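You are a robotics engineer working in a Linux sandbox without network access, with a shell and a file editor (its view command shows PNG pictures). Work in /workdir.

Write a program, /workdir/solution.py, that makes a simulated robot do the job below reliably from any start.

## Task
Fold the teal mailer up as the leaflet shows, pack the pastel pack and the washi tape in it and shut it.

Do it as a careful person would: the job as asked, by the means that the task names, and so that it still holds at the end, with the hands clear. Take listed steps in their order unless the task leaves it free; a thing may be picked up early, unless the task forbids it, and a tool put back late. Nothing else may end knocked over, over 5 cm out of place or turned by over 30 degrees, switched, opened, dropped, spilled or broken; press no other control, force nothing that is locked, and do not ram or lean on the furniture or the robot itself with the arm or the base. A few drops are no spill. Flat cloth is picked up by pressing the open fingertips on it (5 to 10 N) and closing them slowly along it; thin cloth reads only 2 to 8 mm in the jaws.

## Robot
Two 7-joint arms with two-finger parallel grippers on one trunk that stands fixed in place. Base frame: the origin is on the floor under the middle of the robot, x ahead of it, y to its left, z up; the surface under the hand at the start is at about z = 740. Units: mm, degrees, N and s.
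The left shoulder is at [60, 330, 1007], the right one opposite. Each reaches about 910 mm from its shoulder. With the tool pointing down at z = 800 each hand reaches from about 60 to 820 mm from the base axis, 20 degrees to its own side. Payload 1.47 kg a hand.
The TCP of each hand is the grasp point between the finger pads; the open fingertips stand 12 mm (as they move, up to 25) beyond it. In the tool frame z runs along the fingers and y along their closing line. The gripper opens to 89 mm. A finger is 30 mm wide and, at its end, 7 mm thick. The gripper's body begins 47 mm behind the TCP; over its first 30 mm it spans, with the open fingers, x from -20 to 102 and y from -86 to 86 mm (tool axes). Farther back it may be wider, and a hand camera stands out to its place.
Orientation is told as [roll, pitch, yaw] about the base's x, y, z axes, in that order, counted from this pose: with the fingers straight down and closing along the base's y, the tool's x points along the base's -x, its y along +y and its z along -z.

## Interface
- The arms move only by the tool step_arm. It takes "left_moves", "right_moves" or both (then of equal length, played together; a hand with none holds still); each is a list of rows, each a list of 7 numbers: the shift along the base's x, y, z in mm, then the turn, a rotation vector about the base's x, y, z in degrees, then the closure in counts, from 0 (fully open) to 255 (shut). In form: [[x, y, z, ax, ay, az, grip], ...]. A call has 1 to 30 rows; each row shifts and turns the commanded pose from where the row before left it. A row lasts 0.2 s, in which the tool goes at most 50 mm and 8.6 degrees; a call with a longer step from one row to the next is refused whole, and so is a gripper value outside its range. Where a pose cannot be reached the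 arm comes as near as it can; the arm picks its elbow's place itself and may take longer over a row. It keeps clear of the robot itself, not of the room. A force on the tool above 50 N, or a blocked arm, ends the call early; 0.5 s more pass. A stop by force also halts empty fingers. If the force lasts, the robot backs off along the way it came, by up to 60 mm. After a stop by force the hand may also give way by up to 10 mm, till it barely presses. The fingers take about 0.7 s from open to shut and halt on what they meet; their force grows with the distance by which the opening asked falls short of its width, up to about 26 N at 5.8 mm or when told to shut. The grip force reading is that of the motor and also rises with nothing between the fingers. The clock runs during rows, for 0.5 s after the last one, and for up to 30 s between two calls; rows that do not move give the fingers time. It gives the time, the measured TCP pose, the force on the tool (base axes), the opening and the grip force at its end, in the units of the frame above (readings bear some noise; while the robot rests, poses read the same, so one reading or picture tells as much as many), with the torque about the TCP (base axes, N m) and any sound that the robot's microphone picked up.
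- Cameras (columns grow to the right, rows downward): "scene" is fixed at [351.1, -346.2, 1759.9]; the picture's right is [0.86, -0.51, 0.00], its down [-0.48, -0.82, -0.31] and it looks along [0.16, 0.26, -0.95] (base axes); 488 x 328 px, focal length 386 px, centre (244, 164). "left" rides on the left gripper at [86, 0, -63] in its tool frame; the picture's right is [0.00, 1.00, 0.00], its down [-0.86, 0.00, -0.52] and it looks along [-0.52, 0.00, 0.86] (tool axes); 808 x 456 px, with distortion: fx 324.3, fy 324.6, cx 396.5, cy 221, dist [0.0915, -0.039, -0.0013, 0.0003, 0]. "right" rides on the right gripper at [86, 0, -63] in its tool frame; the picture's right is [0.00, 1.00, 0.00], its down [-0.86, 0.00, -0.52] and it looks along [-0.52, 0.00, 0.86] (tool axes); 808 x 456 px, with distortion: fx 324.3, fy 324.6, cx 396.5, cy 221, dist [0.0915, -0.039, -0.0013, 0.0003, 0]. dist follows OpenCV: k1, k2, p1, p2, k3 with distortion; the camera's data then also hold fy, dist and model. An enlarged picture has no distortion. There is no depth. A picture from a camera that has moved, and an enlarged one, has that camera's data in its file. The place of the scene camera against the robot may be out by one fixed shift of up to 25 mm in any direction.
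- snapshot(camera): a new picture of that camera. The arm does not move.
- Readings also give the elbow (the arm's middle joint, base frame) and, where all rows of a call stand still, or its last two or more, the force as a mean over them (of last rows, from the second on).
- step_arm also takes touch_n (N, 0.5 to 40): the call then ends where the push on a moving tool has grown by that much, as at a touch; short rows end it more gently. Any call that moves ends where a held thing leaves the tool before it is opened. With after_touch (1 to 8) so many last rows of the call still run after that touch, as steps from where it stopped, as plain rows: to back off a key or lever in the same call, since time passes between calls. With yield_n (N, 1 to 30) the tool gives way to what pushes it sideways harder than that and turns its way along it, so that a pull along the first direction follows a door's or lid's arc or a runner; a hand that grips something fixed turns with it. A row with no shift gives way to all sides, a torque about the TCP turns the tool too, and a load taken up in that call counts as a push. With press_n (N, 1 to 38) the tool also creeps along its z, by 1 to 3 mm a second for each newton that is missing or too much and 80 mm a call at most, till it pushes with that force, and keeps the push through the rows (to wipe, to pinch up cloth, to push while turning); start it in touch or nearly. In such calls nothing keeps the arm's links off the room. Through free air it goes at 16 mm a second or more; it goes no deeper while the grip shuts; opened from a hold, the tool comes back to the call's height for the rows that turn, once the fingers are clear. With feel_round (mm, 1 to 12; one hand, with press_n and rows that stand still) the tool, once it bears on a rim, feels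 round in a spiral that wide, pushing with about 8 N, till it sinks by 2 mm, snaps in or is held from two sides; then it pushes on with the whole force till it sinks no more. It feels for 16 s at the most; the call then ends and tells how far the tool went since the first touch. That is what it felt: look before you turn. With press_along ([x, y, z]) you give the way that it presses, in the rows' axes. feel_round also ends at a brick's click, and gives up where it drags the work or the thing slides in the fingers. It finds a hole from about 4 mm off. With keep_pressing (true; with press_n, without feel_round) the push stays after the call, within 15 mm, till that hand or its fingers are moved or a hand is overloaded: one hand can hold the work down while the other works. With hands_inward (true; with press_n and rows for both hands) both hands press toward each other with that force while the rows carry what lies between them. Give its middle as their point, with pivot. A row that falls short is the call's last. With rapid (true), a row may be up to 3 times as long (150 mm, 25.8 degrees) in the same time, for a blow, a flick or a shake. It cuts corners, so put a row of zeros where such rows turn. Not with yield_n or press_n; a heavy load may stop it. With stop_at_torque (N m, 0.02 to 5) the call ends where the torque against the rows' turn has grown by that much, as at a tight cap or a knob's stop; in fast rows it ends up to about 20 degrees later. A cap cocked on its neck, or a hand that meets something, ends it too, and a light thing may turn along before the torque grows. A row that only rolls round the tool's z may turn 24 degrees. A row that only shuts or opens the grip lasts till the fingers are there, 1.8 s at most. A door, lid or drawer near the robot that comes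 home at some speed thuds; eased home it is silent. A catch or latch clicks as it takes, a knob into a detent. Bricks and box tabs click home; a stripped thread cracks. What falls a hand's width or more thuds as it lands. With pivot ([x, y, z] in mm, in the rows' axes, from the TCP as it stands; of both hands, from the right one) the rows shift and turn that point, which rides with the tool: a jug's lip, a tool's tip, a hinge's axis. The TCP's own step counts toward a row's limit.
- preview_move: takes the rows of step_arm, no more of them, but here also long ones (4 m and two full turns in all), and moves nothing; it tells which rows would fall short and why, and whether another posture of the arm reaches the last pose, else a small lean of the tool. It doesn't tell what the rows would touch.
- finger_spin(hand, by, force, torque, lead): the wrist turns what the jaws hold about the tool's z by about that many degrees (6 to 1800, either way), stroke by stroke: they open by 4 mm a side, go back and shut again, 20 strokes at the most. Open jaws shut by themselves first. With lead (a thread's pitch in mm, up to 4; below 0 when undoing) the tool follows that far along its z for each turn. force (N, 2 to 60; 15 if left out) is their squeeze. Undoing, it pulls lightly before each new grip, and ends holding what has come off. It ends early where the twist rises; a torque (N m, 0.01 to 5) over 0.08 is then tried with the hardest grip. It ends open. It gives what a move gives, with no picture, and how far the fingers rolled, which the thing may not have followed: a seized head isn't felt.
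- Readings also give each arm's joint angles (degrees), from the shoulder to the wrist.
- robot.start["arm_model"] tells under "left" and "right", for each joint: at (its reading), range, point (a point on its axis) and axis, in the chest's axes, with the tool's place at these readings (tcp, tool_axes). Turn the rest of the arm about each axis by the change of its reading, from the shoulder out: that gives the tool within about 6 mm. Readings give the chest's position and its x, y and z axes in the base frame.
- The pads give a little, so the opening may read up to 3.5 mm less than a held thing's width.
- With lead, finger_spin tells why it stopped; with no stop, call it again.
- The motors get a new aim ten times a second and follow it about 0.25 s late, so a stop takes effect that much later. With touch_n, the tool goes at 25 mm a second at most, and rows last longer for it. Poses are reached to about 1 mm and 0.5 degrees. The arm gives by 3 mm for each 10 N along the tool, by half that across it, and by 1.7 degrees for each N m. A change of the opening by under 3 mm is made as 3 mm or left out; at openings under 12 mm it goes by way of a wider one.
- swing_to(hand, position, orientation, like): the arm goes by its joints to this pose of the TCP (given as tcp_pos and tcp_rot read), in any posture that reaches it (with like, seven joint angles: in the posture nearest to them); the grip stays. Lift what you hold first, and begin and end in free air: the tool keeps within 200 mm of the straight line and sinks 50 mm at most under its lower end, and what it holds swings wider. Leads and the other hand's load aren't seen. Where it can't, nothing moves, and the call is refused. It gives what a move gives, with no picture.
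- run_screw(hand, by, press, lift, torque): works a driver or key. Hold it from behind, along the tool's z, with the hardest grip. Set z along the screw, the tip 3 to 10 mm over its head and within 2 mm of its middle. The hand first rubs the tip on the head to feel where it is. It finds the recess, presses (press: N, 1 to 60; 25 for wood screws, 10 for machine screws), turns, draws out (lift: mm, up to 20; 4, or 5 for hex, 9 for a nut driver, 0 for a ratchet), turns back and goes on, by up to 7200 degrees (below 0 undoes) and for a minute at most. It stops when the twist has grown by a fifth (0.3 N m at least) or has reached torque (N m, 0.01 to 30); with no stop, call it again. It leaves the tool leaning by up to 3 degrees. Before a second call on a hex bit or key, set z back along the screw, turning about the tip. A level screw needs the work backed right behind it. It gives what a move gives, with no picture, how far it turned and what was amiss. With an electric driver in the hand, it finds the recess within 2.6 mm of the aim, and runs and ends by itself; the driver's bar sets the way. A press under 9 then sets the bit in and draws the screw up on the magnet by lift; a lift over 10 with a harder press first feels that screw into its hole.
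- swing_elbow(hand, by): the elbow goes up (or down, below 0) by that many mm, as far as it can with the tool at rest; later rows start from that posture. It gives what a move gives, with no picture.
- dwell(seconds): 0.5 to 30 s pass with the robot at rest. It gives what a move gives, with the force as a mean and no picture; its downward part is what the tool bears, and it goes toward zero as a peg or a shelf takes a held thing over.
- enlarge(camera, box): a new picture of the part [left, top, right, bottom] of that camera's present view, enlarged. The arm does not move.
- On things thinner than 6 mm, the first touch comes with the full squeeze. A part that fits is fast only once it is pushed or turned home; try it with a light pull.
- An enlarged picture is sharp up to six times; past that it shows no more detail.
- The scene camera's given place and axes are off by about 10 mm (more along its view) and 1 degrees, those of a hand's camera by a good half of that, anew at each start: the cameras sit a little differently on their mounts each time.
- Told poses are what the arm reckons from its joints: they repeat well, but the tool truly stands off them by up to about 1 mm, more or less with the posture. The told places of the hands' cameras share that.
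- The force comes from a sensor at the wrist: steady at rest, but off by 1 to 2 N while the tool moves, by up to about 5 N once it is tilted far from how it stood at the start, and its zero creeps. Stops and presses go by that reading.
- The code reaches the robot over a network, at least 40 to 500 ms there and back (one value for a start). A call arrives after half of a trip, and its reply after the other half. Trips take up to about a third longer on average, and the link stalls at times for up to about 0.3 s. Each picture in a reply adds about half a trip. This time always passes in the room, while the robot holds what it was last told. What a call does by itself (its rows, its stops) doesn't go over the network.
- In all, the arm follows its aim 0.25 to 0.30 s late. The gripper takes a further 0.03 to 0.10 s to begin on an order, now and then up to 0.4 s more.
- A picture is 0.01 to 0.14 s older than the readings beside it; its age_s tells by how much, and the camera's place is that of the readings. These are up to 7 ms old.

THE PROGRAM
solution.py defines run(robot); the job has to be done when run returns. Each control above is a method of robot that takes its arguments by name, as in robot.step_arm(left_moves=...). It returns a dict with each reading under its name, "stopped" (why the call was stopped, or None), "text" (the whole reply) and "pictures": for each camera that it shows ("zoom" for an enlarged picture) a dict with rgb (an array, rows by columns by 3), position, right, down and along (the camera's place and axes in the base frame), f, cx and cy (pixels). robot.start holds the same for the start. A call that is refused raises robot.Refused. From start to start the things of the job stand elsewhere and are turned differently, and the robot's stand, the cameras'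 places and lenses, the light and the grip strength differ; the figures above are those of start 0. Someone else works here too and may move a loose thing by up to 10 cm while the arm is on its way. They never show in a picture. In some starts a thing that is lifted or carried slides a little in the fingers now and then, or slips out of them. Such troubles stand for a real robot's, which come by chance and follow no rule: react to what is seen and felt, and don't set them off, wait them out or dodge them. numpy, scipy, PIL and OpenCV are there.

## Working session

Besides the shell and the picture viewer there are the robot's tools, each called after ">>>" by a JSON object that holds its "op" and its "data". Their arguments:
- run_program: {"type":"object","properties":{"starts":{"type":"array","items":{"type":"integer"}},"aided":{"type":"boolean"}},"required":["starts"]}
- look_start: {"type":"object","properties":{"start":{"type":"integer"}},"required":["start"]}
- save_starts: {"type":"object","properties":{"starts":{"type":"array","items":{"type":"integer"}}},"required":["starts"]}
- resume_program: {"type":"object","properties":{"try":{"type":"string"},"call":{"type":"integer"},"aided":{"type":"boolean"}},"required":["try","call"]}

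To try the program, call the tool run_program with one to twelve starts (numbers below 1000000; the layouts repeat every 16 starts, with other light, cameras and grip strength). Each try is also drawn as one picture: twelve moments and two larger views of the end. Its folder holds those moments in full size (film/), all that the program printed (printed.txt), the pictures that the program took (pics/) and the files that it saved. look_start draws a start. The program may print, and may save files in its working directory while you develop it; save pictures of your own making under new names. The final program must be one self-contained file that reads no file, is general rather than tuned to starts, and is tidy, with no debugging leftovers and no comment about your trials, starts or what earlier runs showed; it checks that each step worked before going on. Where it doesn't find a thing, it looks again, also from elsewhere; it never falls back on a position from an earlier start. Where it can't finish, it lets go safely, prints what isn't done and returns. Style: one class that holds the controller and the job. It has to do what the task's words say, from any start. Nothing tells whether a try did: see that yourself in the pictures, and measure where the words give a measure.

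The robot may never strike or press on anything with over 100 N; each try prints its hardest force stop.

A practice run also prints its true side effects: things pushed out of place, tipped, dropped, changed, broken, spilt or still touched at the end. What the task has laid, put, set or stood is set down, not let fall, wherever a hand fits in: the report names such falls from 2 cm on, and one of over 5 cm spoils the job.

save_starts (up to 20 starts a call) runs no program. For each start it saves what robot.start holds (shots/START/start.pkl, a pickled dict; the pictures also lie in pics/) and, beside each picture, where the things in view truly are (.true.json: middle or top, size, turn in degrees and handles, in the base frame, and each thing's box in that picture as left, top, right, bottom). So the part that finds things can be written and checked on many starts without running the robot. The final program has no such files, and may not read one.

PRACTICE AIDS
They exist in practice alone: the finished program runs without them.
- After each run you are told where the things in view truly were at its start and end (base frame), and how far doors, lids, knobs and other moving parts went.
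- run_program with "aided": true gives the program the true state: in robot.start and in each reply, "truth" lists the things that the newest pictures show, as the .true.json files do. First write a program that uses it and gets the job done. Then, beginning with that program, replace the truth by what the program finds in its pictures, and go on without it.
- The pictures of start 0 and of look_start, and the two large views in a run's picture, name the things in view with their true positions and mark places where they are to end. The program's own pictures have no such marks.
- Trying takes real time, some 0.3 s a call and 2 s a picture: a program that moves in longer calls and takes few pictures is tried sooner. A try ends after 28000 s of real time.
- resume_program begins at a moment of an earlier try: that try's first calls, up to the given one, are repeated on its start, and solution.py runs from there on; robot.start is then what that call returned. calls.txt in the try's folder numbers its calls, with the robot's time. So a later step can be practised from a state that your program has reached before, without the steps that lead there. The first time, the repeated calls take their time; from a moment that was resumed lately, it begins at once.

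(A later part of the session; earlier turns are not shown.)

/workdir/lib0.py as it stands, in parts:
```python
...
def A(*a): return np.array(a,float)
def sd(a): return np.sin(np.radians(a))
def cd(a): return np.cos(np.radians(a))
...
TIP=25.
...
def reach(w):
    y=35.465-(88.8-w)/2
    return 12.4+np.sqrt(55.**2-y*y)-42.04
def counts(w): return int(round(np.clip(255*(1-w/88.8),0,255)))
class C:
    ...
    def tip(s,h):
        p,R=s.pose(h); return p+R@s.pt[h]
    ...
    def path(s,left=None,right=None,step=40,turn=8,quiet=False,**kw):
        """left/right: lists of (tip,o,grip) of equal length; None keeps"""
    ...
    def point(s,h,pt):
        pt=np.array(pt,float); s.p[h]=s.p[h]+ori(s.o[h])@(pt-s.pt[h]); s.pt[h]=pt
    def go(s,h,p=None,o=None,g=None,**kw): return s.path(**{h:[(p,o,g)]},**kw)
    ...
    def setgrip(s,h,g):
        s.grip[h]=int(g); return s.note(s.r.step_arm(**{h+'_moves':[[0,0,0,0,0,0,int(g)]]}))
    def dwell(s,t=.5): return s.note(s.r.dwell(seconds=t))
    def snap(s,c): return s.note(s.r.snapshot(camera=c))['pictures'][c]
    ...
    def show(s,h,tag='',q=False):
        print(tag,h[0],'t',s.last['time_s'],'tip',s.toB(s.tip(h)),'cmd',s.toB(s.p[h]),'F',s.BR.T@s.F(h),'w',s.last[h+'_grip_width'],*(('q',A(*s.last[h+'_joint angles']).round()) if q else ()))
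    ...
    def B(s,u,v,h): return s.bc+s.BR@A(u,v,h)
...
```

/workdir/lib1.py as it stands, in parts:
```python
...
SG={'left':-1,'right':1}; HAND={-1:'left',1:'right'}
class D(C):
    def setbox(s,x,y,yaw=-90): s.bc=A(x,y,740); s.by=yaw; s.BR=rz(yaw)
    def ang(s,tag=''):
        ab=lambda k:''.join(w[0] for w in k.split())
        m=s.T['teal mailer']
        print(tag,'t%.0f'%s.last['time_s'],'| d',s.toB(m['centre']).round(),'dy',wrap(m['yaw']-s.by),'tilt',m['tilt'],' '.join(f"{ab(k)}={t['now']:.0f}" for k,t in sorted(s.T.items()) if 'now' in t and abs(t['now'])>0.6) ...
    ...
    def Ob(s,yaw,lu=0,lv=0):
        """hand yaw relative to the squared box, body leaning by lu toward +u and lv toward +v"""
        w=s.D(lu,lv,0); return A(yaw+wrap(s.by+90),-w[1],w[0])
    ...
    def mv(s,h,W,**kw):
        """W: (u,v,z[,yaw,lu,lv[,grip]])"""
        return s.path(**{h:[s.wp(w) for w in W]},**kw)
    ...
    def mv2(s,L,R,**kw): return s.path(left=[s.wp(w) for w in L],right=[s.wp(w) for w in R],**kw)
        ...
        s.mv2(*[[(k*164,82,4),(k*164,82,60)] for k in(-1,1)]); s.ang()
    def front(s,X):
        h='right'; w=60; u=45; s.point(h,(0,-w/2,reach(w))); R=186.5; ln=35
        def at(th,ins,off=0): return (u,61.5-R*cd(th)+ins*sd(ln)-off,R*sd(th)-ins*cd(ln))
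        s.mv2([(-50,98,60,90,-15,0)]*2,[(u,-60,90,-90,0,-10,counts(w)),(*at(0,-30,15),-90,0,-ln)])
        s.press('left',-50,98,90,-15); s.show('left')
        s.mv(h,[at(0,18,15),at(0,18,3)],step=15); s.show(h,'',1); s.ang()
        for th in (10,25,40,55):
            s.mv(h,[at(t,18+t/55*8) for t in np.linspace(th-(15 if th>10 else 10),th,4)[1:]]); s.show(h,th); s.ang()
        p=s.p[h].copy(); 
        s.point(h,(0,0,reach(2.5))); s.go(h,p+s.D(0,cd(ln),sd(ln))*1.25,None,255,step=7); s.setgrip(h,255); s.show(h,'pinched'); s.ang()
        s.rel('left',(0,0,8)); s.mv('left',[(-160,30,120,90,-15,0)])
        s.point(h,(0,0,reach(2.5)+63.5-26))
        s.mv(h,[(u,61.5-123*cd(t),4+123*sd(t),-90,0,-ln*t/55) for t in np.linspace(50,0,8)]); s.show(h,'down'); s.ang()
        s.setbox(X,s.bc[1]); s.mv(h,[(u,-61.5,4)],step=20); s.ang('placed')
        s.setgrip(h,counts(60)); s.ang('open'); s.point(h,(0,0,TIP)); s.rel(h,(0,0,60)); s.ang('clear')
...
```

>>> {"op": "resume_program", "data": {"try": "runs/023_start6", "call": 32, "aided": true}}

```text
start 6: the program ran to its end; ended at 133 s after 30 calls; force stops 0; side effects: swap box left inner is still touched; picture: runs/027_start6/film.png
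truly, at the start (base frame, mm): teal mailer middle [578.0, 28.0, 741.0], turned -54.0 degrees; pastel pack middle [531.0, 381.0, 749.0], turned 167.0 degrees; teal mailer inside top [582.0, 30.0, 743.0], turned -54.0 degrees; washi tape middle [543.0, -285.0, 749.0], turned -82.0 degrees; teal mailer right front ear middle [577.0, -125.0, 741.0], turned to -0.0 degrees (shut 90.0, open 0.0); teal mailer right inner wall middle [697.0, -132.0, 741.0], turned to 0.0 degrees (shut 90.0, open 0.0); teal mailer right wall top middle [676.0, -105.0, 741.0], turned to 0.0 degrees (shut 90.0, open 0.0); teal mailer left inner wall middle [460.0, 189.0, 741.0], turned to 0.0 degrees (shut 90.0, open 0.0); teal mailer right outer wall middle [656.0, -77.0, 741.0], turned to 0.0 degrees (shut 90.0, open 0.0); teal mailer left wall top middle [481.0, 161.0, 741.0], turned to 0.0 degrees (shut 90.0, open 0.0); teal mailer left outer wall middle [501.0, 133.0, 741.0], turned to 0.0 degrees (shut 90.0, open 0.0); teal mailer left back ear middle [580.0, 181.0, 741.0], turned to 0.0 degrees (shut 90.0, open 0.0); teal mailer front wall middle [504.0, -27.0, 741.0], turned to 0.0 degrees (shut 90.0, open 0.0); teal mailer left front ear middle [432.0, 72.0, 741.0], turned to -0.0 degrees (shut 90.0, open 0.0); teal mailer left lid wing middle [662.0, 227.0, 741.0], turned to 0.0 degrees (shut 90.0, open 0.0); teal mailer right back ear middle [725.0, -16.0, 741.0], turned to 0.0 degrees (shut 90.0, open 0.0)
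truly, at the end (base frame, mm): teal mailer middle [493.0, 38.0, 742.0], turned -89.0 degrees; pastel pack middle [531.0, 381.0, 749.0], turned 167.0 degrees; teal mailer inside top [497.0, 38.0, 743.0], turned -89.0 degrees; teal mailer left inner wall middle [489.0, 237.0, 741.0], turned to 0.3 degrees (shut 90.0, open 0.0); teal mailer left wall top middle [490.0, 203.0, 741.0], turned to -0.3 degrees (shut 90.0, open 0.0); teal mailer left outer wall middle [490.0, 168.0, 742.0], turned to -0.0 degrees (shut 90.0, open 0.0); teal mailer right inner wall middle [496.0, -161.0, 742.0], turned to -0.5 degrees (shut 90.0, open 0.0); teal mailer left front ear middle [417.0, 159.0, 769.0], turned to 0.0 degrees (shut 90.0, open 0.0); teal mailer right wall top middle [495.0, -127.0, 742.0], turned to -0.5 degrees (shut 90.0, open 0.0); teal mailer right front ear middle [446.0, -62.0, 780.0], turned to 81.8 degrees (shut 90.0, open 0.0); teal mailer left back ear middle [580.0, 162.0, 752.0], turned to 0.1 degrees (shut 90.0, open 0.0); teal mailer right outer wall middle [495.0, -92.0, 742.0], turned to 0.5 degrees (shut 90.0, open 0.0); teal mailer right back ear middle [584.0, -83.0, 752.0], turned to 0.5 degrees (shut 90.0, open 0.0); teal mailer left lid wing middle [669.0, 151.0, 784.0], turned to 0.1 degrees (shut 90.0, open 0.0); teal mailer front wall middle [419.0, 37.0, 770.0], turned to 66.6 degrees (shut 90.0, open 0.0); teal mailer back wall middle [584.0, 39.0, 752.0], turned to 19.9 degrees (shut 90.0, open 0.0)
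truly, parts that move: teal mailer right front ear turns from 90 (shut) to 0 (open) degrees: -0 at the start, -0 to 143.1 on the way, 81.8 at the end; teal mailer right inner wall turns from 90 (shut) to 0 (open) degrees: 0 at the start, -0.5 to 0 on the way, -0.5 at the end; teal mailer right wall top turns from 90 (shut) to 0 (open) degrees: 0 at the start, -0.6 to 0 on the way, -0.5 at the end; teal mailer left inner wall turns from 90 (shut) to 0 (open) degrees: 0 at the start, 0 to 3.1 on the way, 0.3 at the end; teal mailer right outer wall turns from 90 (shut) to 0 (open) degrees: 0 at the start, -0.7 to 1 on the way, 0.5 at the end; teal mailer left wall top turns from 90 (shut) to 0 (open) degrees: 0 at the start, -0.3 to 3.3 on the way, -0.3 at the end; teal mailer left outer wall turns from 90 (shut) to 0 (open) degrees: 0 at the start, -0.1 to 2 on the way, -0 at the end; teal mailer left back ear turns from 90 (shut) to 0 (open) degrees: 0 at the start, 0 to 0.1 on the way, 0.1 at the end
 r t 73.7 tip [ 34.7 -30.9  43.7] cmd [ 35.  -29.7  42.4] F [ 0.4 -3.   2. ] w 60.8
held t74 | d [3. 1. 1.] dy 1.0 tilt 0 bw=21 fw=124
front done t81 | d [3. 1. 1.] dy 1.0 tilt 0 bw=21 fw=71
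 l t 89.4 tip [-204.9   -0.5    2.3] cmd [-205.8   -3.9   -7.5] F [-1.3 -3.1 20.9] w 89.3
 t89 | d [2. 1. 2.] dy 1.0 tilt 0 bw=21 fw=71 rlw=1
under r t 91.0 tip [124.9 205.2   7.9] cmd [125. 206.   9.] F [3.  0.3 0.5] w 0.0 q [ -29.   73.   59.   81.  -22.   44. -165.]
 t91 | d [2. 2. 2.] dy 1.0 tilt 0 bw=21 fw=71 rlw=1
60 r t 93.6 tip [125.1 146.8  83.2] cmd [125.  146.6  83.8] F [ 0.2 -0.3 -0.4] w 0.0
 t94 | d [ 1.  2. 23.] dy 1.0 tilt 8 bw=28 fw=71 liw=3 low=2 lwt=3 rlw=2 row=-1
100 r t 95.4 tip [124.9  58.4 113.6] cmd [125.   58.6 113.6] F [ 0.1 -0.1 -0.1] w 0.0
 t95 | d [2. 2. 2.] dy 1.0 tilt 0 bw=20 fw=71 rlw=1
130 r t 97.1 tip [125.3   6.8  89.1] cmd [125.    6.8  89.5] F [-0.  -0.1  0.1] w 0.0
 t97 | d [2. 2. 2.] dy 1.0 tilt 0 bw=20 fw=71 rlw=1
back done t104 | d [2. 2. 2.] dy 1.0 tilt 0 bw=20 fw=71 rlw=1
at ear t106 | d [2. 2. 2.] dy 1.0 tilt 0 bw=20 fw=71 rlw=1
50 r t 107.7 tip [126.   55.1  27.9] cmd [125.8  55.4  28. ] F [ 0.1 -0.1 -0.1] w 0.0
 t108 | d [2. 2. 2.] dy 1.0 tilt 0 bw=20 fw=71 rlw=1
100 r t 109.7 tip [94.7 24.7 28.1] cmd [94.5 25.1 28. ] F [ 0.1 -0.1 -0.1] w 0.0
 t110 | d [2. 2. 2.] dy 1.0 tilt 0 bw=20 fw=71 rlw=1
140 r t 111.6 tip [68.5 28.9 27.7] cmd [68.7 28.3 28. ] F [-0.  -0.1  0.1] w 0.0
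 t112 | d [2. 2. 2.] dy 1.0 tilt 0 bw=20 fw=71 rlw=1
ear done t118 | d [2. 2. 2.] dy 1.0 tilt 0 bw=20 fw=71 rlw=1
at ear t120 | d [2. 2. 2.] dy 1.0 tilt 0 bw=20 fw=71 rlw=1
50 r t 122.1 tip [125.9 -55.8  27.6] cmd [125.8 -55.4  28. ] F [ 1.  -1.3  0.8] w 0.0
 t122 | d [2. 3. 2.] dy 1.0 tilt 0 bw=20 fw=82 rfe=42 rlw=1
100 r t 124.2 tip [ 94.5 -25.2  28.2] cmd [ 94.5 -25.1  28. ] F [ 1.3 -0.   0.6] w 0.0
 t124 | d [2. 3. 2.] dy 1.0 tilt 0 bw=20 fw=78 rfe=109 rlw=1
140 r t 126.2 tip [ 68.3 -27.9  28.3] cmd [ 68.7 -28.3  28. ] F [0.3 0.3 0.6] w 0.0
 t126 | d [2. 3. 2.] dy 1.0 tilt 0 bw=20 fw=67 rfe=143 rlw=1
ear done t132 | d [2. 3. 2.] dy 1.0 tilt 0 bw=20 fw=67 rfe=82 rlw=1
```

```bash
cd /workdir && python3 - <<'E'
s=open('lib1.py').read()
i=s.index('    def front(s,X)')
open('lib1.py','w').write(s[:i])
E
cat > lib2.py <<'E'
    def hold2(s,h,u,v,yaw,d=10,z=2.5,w=88.8):
        o=s.Ob(yaw); p=s.B(u,v,z)
        s.point(h,(0,0,reach(w))); r=p-A(60,-SG[h]*330,0); r[2]=0; r*=.5/np.linalg.norm(r)
        s.path(**{h:[(p+A(0,0,80),o,counts(w)),(p+A(0,0,15),)]})
        s.path(**{h:[(p+A(0,0,2),),(p-(r+A(0,0,1))*d,)]},step=7,quiet=True)
    def up(s,h,z=100):
        s.point(h,(0,0,TIP)); p=s.tip(h); s.path(**{h:[(p+A(0,0,4),),(A(p[0],p[1],740+z),)]},quiet=True)
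    def front(s,X):
        h='right'; w=60; u=35; s.point(h,(0,w/2,reach(w))); R=186.5; ln=35; Y=-270
        def at(th,ins,off=0): return (u,61.5-R*cd(th)+ins*sd(ln)-off,R*sd(th)-ins*cd(ln))
        s.mv2([(-115,98,90,180,0,0,0)]*2,[(u+40,-40,90,Y,0,-10,counts(w)),(*at(0,-30,15),Y,0,-ln)])
        s.hold2('left',-115,98,180); s.show('left','',1)
        s.mv(h,[at(0,18,15),at(0,18,3)],step=15); s.show(h,'',1); s.ang()
        s.mv(h,[at(t,18+t/55*8) for t in np.linspace(0,55,13)]); s.show(h); s.ang()
        p=s.p[h].copy(); 
        s.point(h,(0,0,reach(2.5))); s.go(h,p+s.D(0,cd(ln),sd(ln))*1.25,None,255,step=7); s.setgrip(h,255); s.show(h,'pinched'); s.ang()
        s.point(h,(0,0,reach(2.5)+63.5-26))
        s.mv(h,[(u,61.5-123*cd(t),1.5+123*sd(t),Y,0,t-90) for t in (55,62,70,70,62,55)]); s.ang('V')
        s.up('left',110)
        s.mv(h,[(u,61.5-123*cd(t),3+123*sd(t),Y,0,-ln*t/55) for t in np.linspace(50,0,8)]); s.show(h,'down'); s.ang()
        s.setbox(X,s.bc[1]); s.mv(h,[(u,-61.5,3)],step=20); s.ang('placed')
    def front2(s):
        h='right'; u=35; w=60
        s.mv('left',[(-150,2,110,0,0,0)])
        s.hold2('left',-115,2,0); s.show('left','',1)
        s.point(h,(0,w/2,reach(w)))
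        def at(a,r=52): return (u,-61.5-r*cd(a)-1.25*sd(a),1.25+r*sd(a)-1.25*cd(a))
        s.mv(h,[(u,-63,41,-270,0,0,counts(w)),(u,-63,41),(u,-63,41)]+[at(a) for a in (90,100,110,120,125,129)]); s.show(h,'',1); s.ang('held'); s.dwell(4)
        s.mv(h,[at(a) for a in (120,105,90,75,65)]+[(u,-95,100)]); s.ang('front done')
    def back(s):
        h='right'; s.point(h,(0,0,TIP))
        def at(a):
            t=np.clip((a-70)/30,0,1); r=138-28*t
            return (118,61.5+r*cd(a)+1.25*sd(a)+15,1.25+r*sd(a)-37+41*t)
        s.mv(h,[(200,0,120,-200,10,0,255),(190,200,70,-180,42,0),(165,200,14),(118,200,14)]); s.show(h,'under',1); s.ang()
        for a0,a1 in ((25,60),(60,95)):
            s.mv(h,[at(a) for a in np.linspace(a0,a1,6)[1:]]); s.show(h,a1); s.ang()
        s.mv(h,[at(a) for a in (80,65,55)]); s.ang()
        s.up('left',90); s.mv('left',[(-210,-20,100,0,0,0),(-205,0,100,90,0,0)]); s.hold2('left',-205,0,90); s.show('left','',1); s.ang()
        for a0,a1 in ((55,100),(100,130)):
            s.mv(h,[at(a) for a in np.linspace(a0,a1,6)[1:]]); s.show(h,a1,1); s.ang()
        s.dwell(4)
        s.mv(h,[at(a) for a in (120,105,90,75,62)]+[(190,at(62)[1],90)]); s.ang('back done')
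    def ear(s,k,sv,top=140):
        h=HAND[k]; s.point(h,(0,0,TIP)); z=28
        def at(a,r=40): return (k*(95.5+r*cd(a)+6*sd(a)),sv*(70-r*sd(a)+16*np.clip(2*cd(a),-1,1)),z,-k*(180+(sv>0)*35*np.clip((a-50)/70,0,1)),k*45,0)
        s.mv(h,[(k*190,sv*115,75,-k*180,k*45,0,255),(k*175,sv*115,z),(k*135,sv*115,z)]); s.ang('at ear')
        for a0,a1 in ((0,70),(70,top)):
            s.mv(h,[at(a) for a in np.linspace(a0,a1,8)]); s.show(h,a1,1); s.ang()
        s.dwell(3)
        s.mv(h,[at(a) for a in np.linspace(top,60,6)]+[(k*190,at(60)[1],75)]); s.ang('ear done')
E
cat > e13.py <<'E'
def run(robot):
    c=D(robot); c.setbox(447,40); c.snap('scene')
    c.front(480); c.front2(); c.back(); c.snap('scene'); c.ear(1,1); c.ear(1,-1); c.snap('scene'); c.snap('left')
E
cat lib0.py lib1.py lib2.py e13.py > solution.py; sed -n 13,20p runs/023_start6/calls.txt
```

```text
13 35.1 s step_arm
14 36.7 s step_arm
15 38.2 s step_arm
16 40.8 s step_arm
17 42.2 s step_arm
18 42.4 s snapshot
19 46.5 s step_arm
20 47.5 s step_arm
```

```bash
cd /workdir; ls; cat lib0.py lib1.py lib2.py e13.py
```

```text
e1.py
e10.py
e11.py
e12.py
e13.py
e2.py
e3.py
e4.py
e5.py
e6.py
e7.py
e8.py
e9.py
lib0.py
lib1.py
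lib2.py
mont.py
pics
runs
shots
solution.py
start0
tab.py
topv.py
vis.py
import numpy as np, pickle, cv2, time
from scipy.spatial.transform import Rotation as Rot
R0=np.diag([-1.,1.,-1.])
def rpy(r,p,y): return Rot.from_euler('xyz',[r,p,y],degrees=True).as_matrix()@R0
def rx(a): return Rot.from_euler('x',a,degrees=True).as_matrix()
def ry(a): return Rot.from_euler('y',a,degrees=True).as_matrix()
def rz(a): return Rot.from_euler('z',a,degrees=True).as_matrix()
def A(*a): return np.array(a,float)
def sd(a): return np.sin(np.radians(a))
def cd(a): return np.cos(np.radians(a))
np.set_printoptions(precision=1,suppress=True,linewidth=200)
TIP=25.
def ori(o): return Rot.from_rotvec([o[1],o[2],0],degrees=True).as_matrix()@rz(o[0])@R0
def unori(R,h):
    z=R[:,2]; ax=np.cross([0,0,-1],z); n=np.linalg.norm(ax); t=ax/max(n,1e-9)*np.degrees(np.arctan2(n,-z[2]))
    Y=Rot.from_rotvec(-t,degrees=True).as_matrix()@R@R0; y=np.degrees(np.arctan2(Y[1,0],Y[0,0]))
    y=(y+35)%360-35 if h=='left' else 35-(35-y)%360
    return A(y,t[0],t[1])
def O(yaw,lean=0,to=0):
    """hand's body leans by `lean` degrees toward azimuth `to`"""
    return A(yaw,-sd(to)*lean,cd(to)*lean)
def reach(w):
    y=35.465-(88.8-w)/2
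    return 12.4+np.sqrt(55.**2-y*y)-42.04
def counts(w): return int(round(np.clip(255*(1-w/88.8),0,255)))
class C:
    """state of a hand: tip position (closed finger tips) and orientation (yaw,tx,ty)"""
    def __init__(s,robot):
        s.r=robot; s.last=robot.start; s.T={}; s.note(robot.start)
        if 'left_tcp_pos' not in robot.start: s.note(robot.dwell(seconds=0.5))
        s.grip={h:int(np.clip(255*(1-s.last[h+'_grip_width']/88.8),0,255)) for h in('left','right')}
        for h in s.grip:
            if s.grip[h]<5: s.grip[h]=0
            if s.grip[h]>235: s.grip[h]=255
        s.p={}; s.o={}; s.pt={h:A(0,0,TIP) for h in s.grip}
        for h in s.grip: s.sync(h)
    def note(s,r):
        for t in r.get('truth',[]) or []: s.T[t['name'].replace('teal mailer ','')]=t
        if 'left_tcp_pos' in r: s.last=r
        return r
    def pose(s,h): return np.array(s.last[h+'_tcp_pos'],float),rpy(*s.last[h+'_tcp_rot'])
    def tip(s,h):
        p,R=s.pose(h); return p+R@s.pt[h]
    def F(s,h): return np.array(s.last.get(h+'_mean force',s.last[h+'_wrist_force']),float)
    def sync(s,h): s.p[h]=s.tip(h); s.o[h]=unori(s.pose(h)[1],h)
    def path(s,left=None,right=None,step=40,turn=8,quiet=False,**kw):
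        """left/right: lists of (tip,o,grip) of equal length; None keeps"""
        W={h:w for h,w in(('left',left),('right',right)) if w}
        n=len(next(iter(W.values()))); rows={h:[] for h in W}
        cur={h:(s.p[h],s.o[h]) for h in W}
        for i in range(n):
            k=1; tg={}
            for h,w in W.items():
                e=tuple(w[i])+(None,None)
                p=cur[h][0] if e[0] is None else np.array(e[0],float); o=cur[h][1] if e[1] is None else np.array(e[1],float)
                do=o-cur[h][1]
                k=max(k,int(np.ceil(np.linalg.norm(p-cur[h][0])/step-1e-6)),int(np.ceil(np.linalg.norm(do)/turn-1e-6)))
                tg[h]=(p,o)
                if e[2] is not None: s.grip[h]=int(e[2])
            for h in W:
                (p0,o0),(p1,o1)=cur[h],tg[h]; Ra=ori(o0); pa=p0-Ra@s.pt[h]
                for j in range(1,k+1):
                    Rb=ori(o0+(o1-o0)*j/k); pb=p0+(p1-p0)*j/k-Rb@s.pt[h]
                    rows[h].append([*map(float,pb-pa),*map(float,Rot.from_matrix(Rb@Ra.T).as_rotvec(degrees=True)),s.grip[h]]); pa,Ra=pb,Rb
                cur[h]=tg[h]
        N=len(next(iter(rows.values())))
        for i in range(0,N,30):
            r=s.note(s.r.step_arm(**{h+'_moves':rows[h][i:i+30] for h in W},**kw))
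            odd=[l for l in r['text'].split('\n') if not l.startswith(('left_','right_','chest','time_s')) and 'joints allow' not in l]
            odd=[l[:60] if 'as much as was asked' in l else l for l in odd]
            if odd and not quiet: print('  #',odd)
            if 'out of reach' in r['text']:
                for h in W: s.show(h,'FAIL',1)
                raise RuntimeError('reach')
            if r['stopped']:
                for h in W: s.sync(h)
                return r
        for h in W:
            s.p[h],s.o[h]=cur[h]
            if 'press_n' in kw or 'yield_n' in kw: s.sync(h)
            e=np.linalg.norm(s.tip(h)-s.p[h]); ea=np.degrees(Rot.from_matrix(s.pose(h)[1]@ori(s.o[h]).T).magnitude())
            if (e>5 or ea>3) and not quiet: print('  off',h,round(e,1),round(ea,1))
        return r
    def point(s,h,pt):
        pt=np.array(pt,float); s.p[h]=s.p[h]+ori(s.o[h])@(pt-s.pt[h]); s.pt[h]=pt
    def go(s,h,p=None,o=None,g=None,**kw): return s.path(**{h:[(p,o,g)]},**kw)
    def rel(s,h,d,g=None,**kw): return s.go(h,s.p[h]+np.array(d,float),None,g,**kw)
    def setgrip(s,h,g):
        s.grip[h]=int(g); return s.note(s.r.step_arm(**{h+'_moves':[[0,0,0,0,0,0,int(g)]]}))
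    def dwell(s,t=.5): return s.note(s.r.dwell(seconds=t))
    def snap(s,c): return s.note(s.r.snapshot(camera=c))['pictures'][c]
    def zoom(s,c,box): return s.note(s.r.enlarge(camera=c,box=[int(b) for b in box]))['pictures']['zoom']
    def show(s,h,tag='',q=False):
        print(tag,h[0],'t',s.last['time_s'],'tip',s.toB(s.tip(h)),'cmd',s.toB(s.p[h]),'F',s.BR.T@s.F(h),'w',s.last[h+'_grip_width'],*(('q',A(*s.last[h+'_joint angles']).round()) if q else ()))
    def box(s):
        m=s.T['teal mailer']; s.bc=A(m['centre'][0],m['centre'][1],740); s.by=m['yaw']; s.BR=rz(s.by)
    def B(s,u,v,h): return s.bc+s.BR@A(u,v,h)
    def D(s,u,v,h): return s.BR@A(u,v,h)
    def toB(s,p): return s.BR.T@(np.array(p)-s.bc)
    def ang(s,tag=''):
        ab=lambda k:''.join(w[0] for w in k.split())
        m=s.T['teal mailer']
        print(tag,'|',m['centre'],m['yaw'],m['tilt'],' '.join(f"{ab(k)}={t['now']:.0f}" for k,t in sorted(s.T.items()) if 'now' in t and abs(t['now'])>0.6))
    def hold(s,h,p,o,n=15):
        s.point(h,(0,0,TIP)); s.go(h,np.array(p)+A(0,0,12),o,255)
        s.rel(h,(0,0,-25),touch_n=3,step=4,quiet=True)
        s.path(**{h:[(None,)]*5},press_n=n,keep_pressing=True)
    def catch(s,h,out,n=4.):
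        """hand stands outside the edge, over the table; feel the table, then press the edge"""
        s.rel(h,(0,0,-25),touch_n=2,step=3,quiet=True); s.show(h,'table'); s.rel(h,A(0,0,-.6)-out*2); s.show(h)
        for k in range(14):
            s.rel(h,-out); s.show(h)
            if s.F(h)@out>n: return True
        return False

    def home(s):
        for h,k in(('left',1),('right',-1)):
            r=s.note(s.r.swing_to(hand=h,position=[440,k*220,1030],orientation=[0,0,k*90],like=[50,-15,-30,120,-8,75,-65]))
            s.sync(h)
    def drag(s,h,xy,yaw,hy,at=(0,0),n=10):
        """press with open fingers at box point `at` (hand yaw hy at the end), bring box to xy,yaw"""
        s.box(); dy=(yaw-s.by+180)%360-180
        s.point(h,(0,0,reach(88.8)))
        s.go(h,s.B(*at,25),O(hy-dy),0)
        s.rel(h,(0,0,-30),touch_n=3,step=4,quiet=True)
        s.path(**{h:[(None,)]*2},press_n=n)
        p=A(*xy,0)+rz(yaw)@A(*at,0); p[2]=s.p[h][2]
        s.go(h,p,O(hy),step=12,turn=4,press_n=n); s.show(h,'dragged',1)
        s.rel(h,(0,0,30)); s.box(); s.ang()
def wrap(a,p=360): return (a+p/2)%p-p/2
SG={'left':-1,'right':1}; HAND={-1:'left',1:'right'}
class D(C):
    def setbox(s,x,y,yaw=-90): s.bc=A(x,y,740); s.by=yaw; s.BR=rz(yaw)
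    def ang(s,tag=''):
        ab=lambda k:''.join(w[0] for w in k.split())
        m=s.T['teal mailer']
        print(tag,'t%.0f'%s.last['time_s'],'| d',s.toB(m['centre']).round(),'dy',wrap(m['yaw']-s.by),'tilt',m['tilt'],' '.join(f"{ab(k)}={t['now']:.0f}" for k,t in sorted(s.T.items()) if 'now' in t and abs(t['now'])>0.6))
    def feel(s,hs,depth=25,n=3):
        for h in hs:
            r=s.rel(h,(0,0,-depth),touch_n=n,step=4,quiet=True)
    def Ob(s,yaw,lu=0,lv=0):
        """hand yaw relative to the squared box, body leaning by lu toward +u and lv toward +v"""
        w=s.D(lu,lv,0); return A(yaw+wrap(s.by+90),-w[1],w[0])
    def press(s,h,u,v,yaw,lu=0,lv=0,d=7,z=2.5):
        o=s.Ob(yaw,lu,lv); R=ori(o); p=s.B(u,v,z+15*abs(R[2,0])+5*abs(R[2,1]))
        s.point(h,(0,0,TIP)); r=p-A(60,-SG[h]*330,0); r[2]=0; r*=.4/np.linalg.norm(r)
        s.go(h,p+A(0,0,25),o,255)
        s.path(**{h:[(p+A(0,0,3),),(p-(r+A(0,0,1))*d,)]},step=8,quiet=True)
    def mv(s,h,W,**kw):
        """W: (u,v,z[,yaw,lu,lv[,grip]])"""
        return s.path(**{h:[s.wp(w) for w in W]},**kw)
    def wp(s,w): return (s.B(*w[:3]),s.Ob(*w[3:6]) if len(w)>3 and w[3] is not None else None,w[6] if len(w)>6 else None)
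    def mv2(s,L,R,**kw): return s.path(left=[s.wp(w) for w in L],right=[s.wp(w) for w in R],**kw)
    def edge(s):
        h='right'; s.point(h,(0,0,TIP))
        s.path(right=[(A(245,-60,850),O(-90),255),(A(245,-60,755),)])
        r=s.rel(h,(0,0,-25),touch_n=3,step=5,quiet=True); print('down',r['stopped'])
        r=s.rel(h,(145,0,0),touch_n=4,step=5,quiet=True)
        if not r['stopped']: r=s.rel(h,(100,0,0),touch_n=4,step=5,quiet=True)
        x=s.tip(h)[0]+11; print('edge',x,r['stopped'])
        s.path(right=[(s.p[h]+A(-10,0,0),),(s.p[h]+A(-10,0,100),)]); return x
    def cage(s,xy,yaw):
        d=wrap(yaw-s.by); best=None
        for su in(1,-1):
            for sv in(1,-1):
                c=A(su*160.5,sv*79.5,0); w=s.BR@c; a0=wrap(np.degrees(np.arctan2(w[1],w[0]))-90)
                if abs(a0)>64: continue
                a1=np.clip(a0+d,-64,64); k=(round(abs(a1-a0)),-max(abs(a0),abs(a1)))
                if best is None or k>best[0]: best=(k,c,a1-a0)
        _,c,d=best; cs={'left':c,'right':-c}; hy={}
        for h in cs:
            mid=-SG[h]*80; hy[h]=mid+wrap(s.by+90+d/2-mid,180)-d/2; s.point(h,(0,0,TIP))
        print('cage',c,d,hy)
        out={h:np.sign(cs[h])*12 for h in cs}
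        s.path(**{h:[(s.B(*(cs[h]+out[h])[:2],100),O(hy[h]),255),(s.B(*(cs[h]+out[h])[:2],10),)] for h in cs})
        s.feel(cs); z={h:s.p[h][2]-740-.5 for h in cs}; print('z',z)
        s.path(**{h:[(s.B(*cs[h][:2],z[h]),)] for h in cs},step=5)
        W={h:[] for h in cs}; n=int(max(abs(d)/4,np.linalg.norm(A(*xy)-s.bc[:2])/15))+2
        for t in np.linspace(0,1,n+1)[1:]:
            m=s.bc+(A(*xy,740)-s.bc)*t
            for h in cs: W[h].append((m+rz(s.by+d*t)@cs[h]+A(0,0,z[h]),O(hy[h]+d*t)))
        s.path(**W); s.setbox(*xy,s.by+d); s.ang('moved')
        s.path(**{h:[(s.p[h]+s.D(*out[h]/4)+A(0,0,3),),(s.p[h]+s.D(*out[h]/4)+A(0,0,30),)] for h in cs}); s.ang('free')
    def square(s,x):
        hs=('left','right')
        s.mv2(*[[(k*172,92,30,0,0,0),(k*172,92,8)] for k in(-1,1)])
        s.feel(hs); z={h:s.p[h][2]-740-.5 for h in hs}; print('z',z)
        dv=x-s.bc[0]
        s.mv2(*[[(k*160.5,88,z[HAND[k]]),(k*160.5,78.5+dv,z[HAND[k]])] for k in(-1,1)],step=6)
        s.setbox(x,s.bc[1]); s.ang('square')
        s.mv2(*[[(k*164,82,4),(k*164,82,60)] for k in(-1,1)]); s.ang()
    def hold2(s,h,u,v,yaw,d=10,z=2.5,w=88.8):
        o=s.Ob(yaw); p=s.B(u,v,z)
        s.point(h,(0,0,reach(w))); r=p-A(60,-SG[h]*330,0); r[2]=0; r*=.5/np.linalg.norm(r)
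        s.path(**{h:[(p+A(0,0,80),o,counts(w)),(p+A(0,0,15),)]})
        s.path(**{h:[(p+A(0,0,2),),(p-(r+A(0,0,1))*d,)]},step=7,quiet=True)
    def up(s,h,z=100):
        s.point(h,(0,0,TIP)); p=s.tip(h); s.path(**{h:[(p+A(0,0,4),),(A(p[0],p[1],740+z),)]},quiet=True)
    def front(s,X):
        h='right'; w=60; u=35; s.point(h,(0,w/2,reach(w))); R=186.5; ln=35; Y=-270
        def at(th,ins,off=0): return (u,61.5-R*cd(th)+ins*sd(ln)-off,R*sd(th)-ins*cd(ln))
        s.mv2([(-115,98,90,180,0,0,0)]*2,[(u+40,-40,90,Y,0,-10,counts(w)),(*at(0,-30,15),Y,0,-ln)])
        s.hold2('left',-115,98,180); s.show('left','',1)
        s.mv(h,[at(0,18,15),at(0,18,3)],step=15); s.show(h,'',1); s.ang()
        s.mv(h,[at(t,18+t/55*8) for t in np.linspace(0,55,13)]); s.show(h); s.ang()
        p=s.p[h].copy(); 
        s.point(h,(0,0,reach(2.5))); s.go(h,p+s.D(0,cd(ln),sd(ln))*1.25,None,255,step=7); s.setgrip(h,255); s.show(h,'pinched'); s.ang()
        s.point(h,(0,0,reach(2.5)+63.5-26))
        s.mv(h,[(u,61.5-123*cd(t),1.5+123*sd(t),Y,0,t-90) for t in (55,62,70,70,62,55)]); s.ang('V')
        s.up('left',110)
        s.mv(h,[(u,61.5-123*cd(t),3+123*sd(t),Y,0,-ln*t/55) for t in np.linspace(50,0,8)]); s.show(h,'down'); s.ang()
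        s.setbox(X,s.bc[1]); s.mv(h,[(u,-61.5,3)],step=20); s.ang('placed')
    def front2(s):
        h='right'; u=35; w=60
        s.mv('left',[(-150,2,110,0,0,0)])
        s.hold2('left',-115,2,0); s.show('left','',1)
        s.point(h,(0,w/2,reach(w)))
        def at(a,r=52): return (u,-61.5-r*cd(a)-1.25*sd(a),1.25+r*sd(a)-1.25*cd(a))
        s.mv(h,[(u,-63,41,-270,0,0,counts(w)),(u,-63,41),(u,-63,41)]+[at(a) for a in (90,100,110,120,125,129)]); s.show(h,'',1); s.ang('held'); s.dwell(4)
        s.mv(h,[at(a) for a in (120,105,90,75,65)]+[(u,-95,100)]); s.ang('front done')
    def back(s):
        h='right'; s.point(h,(0,0,TIP))
        def at(a):
            t=np.clip((a-70)/30,0,1); r=138-28*t
            return (118,61.5+r*cd(a)+1.25*sd(a)+15,1.25+r*sd(a)-37+41*t)
        s.mv(h,[(200,0,120,-200,10,0,255),(190,200,70,-180,42,0),(165,200,14),(118,200,14)]); s.show(h,'under',1); s.ang()
        for a0,a1 in ((25,60),(60,95)):
            s.mv(h,[at(a) for a in np.linspace(a0,a1,6)[1:]]); s.show(h,a1); s.ang()
        s.mv(h,[at(a) for a in (80,65,55)]); s.ang()
        s.up('left',90); s.mv('left',[(-210,-20,100,0,0,0),(-205,0,100,90,0,0)]); s.hold2('left',-205,0,90); s.show('left','',1); s.ang()
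        for a0,a1 in ((55,100),(100,130)):
            s.mv(h,[at(a) for a in np.linspace(a0,a1,6)[1:]]); s.show(h,a1,1); s.ang()
        s.dwell(4)
        s.mv(h,[at(a) for a in (120,105,90,75,62)]+[(190,at(62)[1],90)]); s.ang('back done')
    def ear(s,k,sv,top=140):
        h=HAND[k]; s.point(h,(0,0,TIP)); z=28
        def at(a,r=40): return (k*(95.5+r*cd(a)+6*sd(a)),sv*(70-r*sd(a)+16*np.clip(2*cd(a),-1,1)),z,-k*(180+(sv>0)*35*np.clip((a-50)/70,0,1)),k*45,0)
        s.mv(h,[(k*190,sv*115,75,-k*180,k*45,0,255),(k*175,sv*115,z),(k*135,sv*115,z)]); s.ang('at ear')
        for a0,a1 in ((0,70),(70,top)):
            s.mv(h,[at(a) for a in np.linspace(a0,a1,8)]); s.show(h,a1,1); s.ang()
        s.dwell(3)
        s.mv(h,[at(a) for a in np.linspace(top,60,6)]+[(k*190,at(60)[1],75)]); s.ang('ear done')
def run(robot):
    c=D(robot); c.setbox(447,40); c.snap('scene')
    c.front(480); c.front2(); c.back(); c.snap('scene'); c.ear(1,1); c.ear(1,-1); c.snap('scene'); c.snap('left')
```

>>> {"op": "resume_program", "data": {"try": "runs/023_start6", "call": 17, "aided": true}}

```text
start 6: the program ran to its end; ended at 146 s after 44 calls; force stops 0; side effects: swap box left inner is still touched; picture: runs/028_start6/film.png
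truly, at the start (base frame, mm): teal mailer middle [578.0, 28.0, 741.0], turned -54.0 degrees; pastel pack middle [531.0, 381.0, 749.0], turned 167.0 degrees; teal mailer inside top [582.0, 30.0, 743.0], turned -54.0 degrees; washi tape middle [543.0, -285.0, 749.0], turned -82.0 degrees; teal mailer right front ear middle [577.0, -125.0, 741.0], turned to -0.0 degrees (shut 90.0, open 0.0); teal mailer right inner wall middle [697.0, -132.0, 741.0], turned to 0.0 degrees (shut 90.0, open 0.0); teal mailer right wall top middle [676.0, -105.0, 741.0], turned to 0.0 degrees (shut 90.0, open 0.0); teal mailer left inner wall middle [460.0, 189.0, 741.0], turned to 0.0 degrees (shut 90.0, open 0.0); teal mailer right outer wall middle [656.0, -77.0, 741.0], turned to 0.0 degrees (shut 90.0, open 0.0); teal mailer left wall top middle [481.0, 161.0, 741.0], turned to 0.0 degrees (shut 90.0, open 0.0); teal mailer left outer wall middle [501.0, 133.0, 741.0], turned to 0.0 degrees (shut 90.0, open 0.0); teal mailer left back ear middle [580.0, 181.0, 741.0], turned to 0.0 degrees (shut 90.0, open 0.0); teal mailer front wall middle [504.0, -27.0, 741.0], turned to 0.0 degrees (shut 90.0, open 0.0); teal mailer left front ear middle [432.0, 72.0, 741.0], turned to -0.0 degrees (shut 90.0, open 0.0); teal mailer left lid wing middle [662.0, 227.0, 741.0], turned to 0.0 degrees (shut 90.0, open 0.0); teal mailer right back ear middle [725.0, -16.0, 741.0], turned to 0.0 degrees (shut 90.0, open 0.0)
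truly, at the end (base frame, mm): teal mailer middle [463.0, 54.0, 741.0], turned -93.0 degrees; pastel pack middle [531.0, 381.0, 749.0], turned 167.0 degrees; teal mailer inside top [467.0, 54.0, 743.0], turned -93.0 degrees; teal mailer left inner wall middle [474.0, 253.0, 741.0], turned to 0.6 degrees (shut 90.0, open 0.0); teal mailer left wall top middle [472.0, 219.0, 741.0], turned to -0.5 degrees (shut 90.0, open 0.0); teal mailer left outer wall middle [470.0, 184.0, 741.0], turned to -0.0 degrees (shut 90.0, open 0.0); teal mailer right inner wall middle [453.0, -145.0, 742.0], turned to -0.0 degrees (shut 90.0, open 0.0); teal mailer left back ear middle [551.0, 172.0, 764.0], turned to 0.2 degrees (shut 90.0, open 0.0); teal mailer left front ear middle [398.0, 180.0, 770.0], turned to 0.0 degrees (shut 90.0, open 0.0); teal mailer right wall top middle [455.0, -111.0, 742.0], turned to -0.0 degrees (shut 90.0, open 0.0); teal mailer right front ear middle [385.0, -64.0, 770.0], turned to -0.8 degrees (shut 90.0, open 0.0); teal mailer right outer wall middle [457.0, -76.0, 742.0], turned to 0.0 degrees (shut 90.0, open 0.0); teal mailer right back ear middle [520.0, -52.0, 782.0], turned to 73.9 degrees (shut 90.0, open 0.0); teal mailer left lid wing middle [612.0, 157.0, 834.0], turned to -1.1 degrees (shut 90.0, open 0.0); teal mailer right lid wing middle [598.0, -63.0, 837.0], turned to 8.5 degrees (shut 90.0, open 0.0); teal mailer back wall middle [546.0, 50.0, 765.0], turned to 48.4 degrees (shut 90.0, open 0.0)
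truly, parts that move: teal mailer right front ear turns from 90 (shut) to 0 (open) degrees: -0 at the start, -0.8 to -0 on the way, -0.8 at the end; teal mailer right inner wall turns from 90 (shut) to 0 (open) degrees: 0 at the start, 0 to 0 on the way, -0 at the end; teal mailer right wall top turns from 90 (shut) to 0 (open) degrees: 0 at the start, 0 to 0 on the way, -0 at the end; teal mailer left inner wall turns from 90 (shut) to 0 (open) degrees: 0 at the start, 0 to 0.6 on the way, 0.6 at the end; teal mailer right outer wall turns from 90 (shut) to 0 (open) degrees: 0 at the start, -0.1 to 0.1 on the way, 0 at the end; teal mailer left wall top turns from 90 (shut) to 0 (open) degrees: 0 at the start, -0.5 to 0.3 on the way, -0.5 at the end; teal mailer left outer wall turns from 90 (shut) to 0 (open) degrees: 0 at the start, -0.1 to 0.6 on the way, -0 at the end; teal mailer left back ear turns from 90 (shut) to 0 (open) degrees: 0 at the start, 0 to 0.2 on the way, 0.2 at the end
2. 110.  38.  52. 103.]
held t82 | d [0. 2. 1.] dy 0.0 tilt 0 bw=24 fw=124
front done t89 | d [0. 2. 1.] dy 0.0 tilt 0 bw=24 fw=71
under r t 93.4 tip [120.9 200.5  15.3] cmd [118. 200.  14.] F [3.6 0.5 0.1] w 0.0 q [ 32.  55. -33.  82.  78.  70. -33.]
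 t93 | d [-1.  3.  1.] dy 1.0 tilt 0 bw=24 fw=71 rlw=1
60 r t 95.2 tip [119.2 146.1  84.3] cmd [118.  146.6  83.8] F [ 1.5  0.8 -0.6] w 0.0
 t95 | d [-1.  3.  3.] dy 1.0 tilt 1 bw=53 fw=71 l=4 rlw=11
95 r t 96.9 tip [118.4  68.5 113.5] cmd [118.   67.8 112.6] F [ 0.8  2.6 -0.8] w 0.0
 t97 | d [0. 2. 2.] dy 0.0 tilt 1 bw=90 fw=71 llw=-1 l=5 rlw=12
 t98 | d [0. 1. 1.] dy 0.0 tilt 0 bw=56 fw=71 llw=-1 l=3 rlw=3
 l t 106.7 tip [-204.     0.5    2.5] cmd [-206.    -4.9   -7.5] F [ 0.3 -3.  19.7] w 89.3 q [ 31.  17. -19. 137.  12.  27. -88.]
 t107 | d [-14. -17.   2.] dy -3.0 tilt 0 bw=45 fw=71 llw=-1 l=1 rlw=2
100 r t 108.4 tip [118.5  58.  113.5] cmd [118.   58.6 113.6] F [-0.2  1.2 -0.3] w 0.0 q [ 49.  20. -40. 120.  69.  59. -34.]
 t108 | d [-14. -17.   2.] dy -3.0 tilt 0 bw=45 fw=71 llw=-1 l=4 rlw=8
130 r t 110.2 tip [119.1   6.1  90.6] cmd [118.    6.8  89.5] F [-0.1  1.9  1.6] w 0.0 q [ 54.  14. -41. 131.  71.  53. -38.]
 t110 | d [-14. -17.   2.] dy -3.0 tilt 0 bw=45 fw=71 llw=-1 l=4 rlw=21
back done t117 | d [-14. -17.   2.] dy -3.0 tilt 0 bw=54 fw=71 llw=-1 l=4 rlw=9
at ear t120 | d [-14. -17.   2.] dy -3.0 tilt 0 bw=54 fw=71 llw=-1 l=1 rlw=9
70 r t 123.0 tip [116.1  43.5  28.7] cmd [114.8  43.4  28. ] F [ 1.5  0.2 -0.2] w 0.0 q [ 45.  31. -35. 121.  82.  60. -38.]
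 t123 | d [-14. -17.   2.] dy -3.0 tilt 0 bw=58 fw=71 llw=-1 l=1 rbe=43 rlw=8
140 r t 125.4 tip [69.9 27.4 28.9] cmd [68.7 28.3 28. ] F [ 2.  -0.7  0. ] w 0.0 q [ 51.  30. -34. 122.  86.  57. -10.]
 t125 | d [-14. -17.   2.] dy -3.0 tilt 0 bw=49 fw=71 llw=-1 l=1 rbe=130 rlw=8
ear done t132 | d [-14. -17.   1.] dy -3.0 tilt 0 bw=48 fw=71 llw=-1 l=1 rbe=74 rlw=8
at ear t134 | d [-14. -17.   1.] dy -3.0 tilt 0 bw=48 fw=71 llw=-1 l=1 rbe=74 rlw=8
70 r t 136.4 tip [115.3 -43.7  28.6] cmd [114.8 -43.4  28. ] F [0.1 0.1 0. ] w 0.0 q [ 54.  19. -37. 139.  86.  53. -54.]
 t136 | d [-14. -17.   1.] dy -3.0 tilt 0 bw=48 fw=70 llw=-1 l=1 rbe=74 rfe=-1 rlw=8
140 r t 138.8 tip [ 69.  -28.6  29. ] cmd [ 68.7 -28.3  28. ] F [ 0.1 -0.2  0.1] w 0.0 q [ 55.  22. -34. 133.  89.  51. -50.]
 t139 | d [-14. -17.   1.] dy -3.0 tilt 0 bw=48 fw=70 llw=-1 l=1 rbe=74 rfe=-1 rlw=8
ear done t145 | d [-14. -17.   2.] dy -3.0 tilt 0 bw=48 fw=70 llw=-1 l=1 rbe=74 rfe=-1 rlw=8
```

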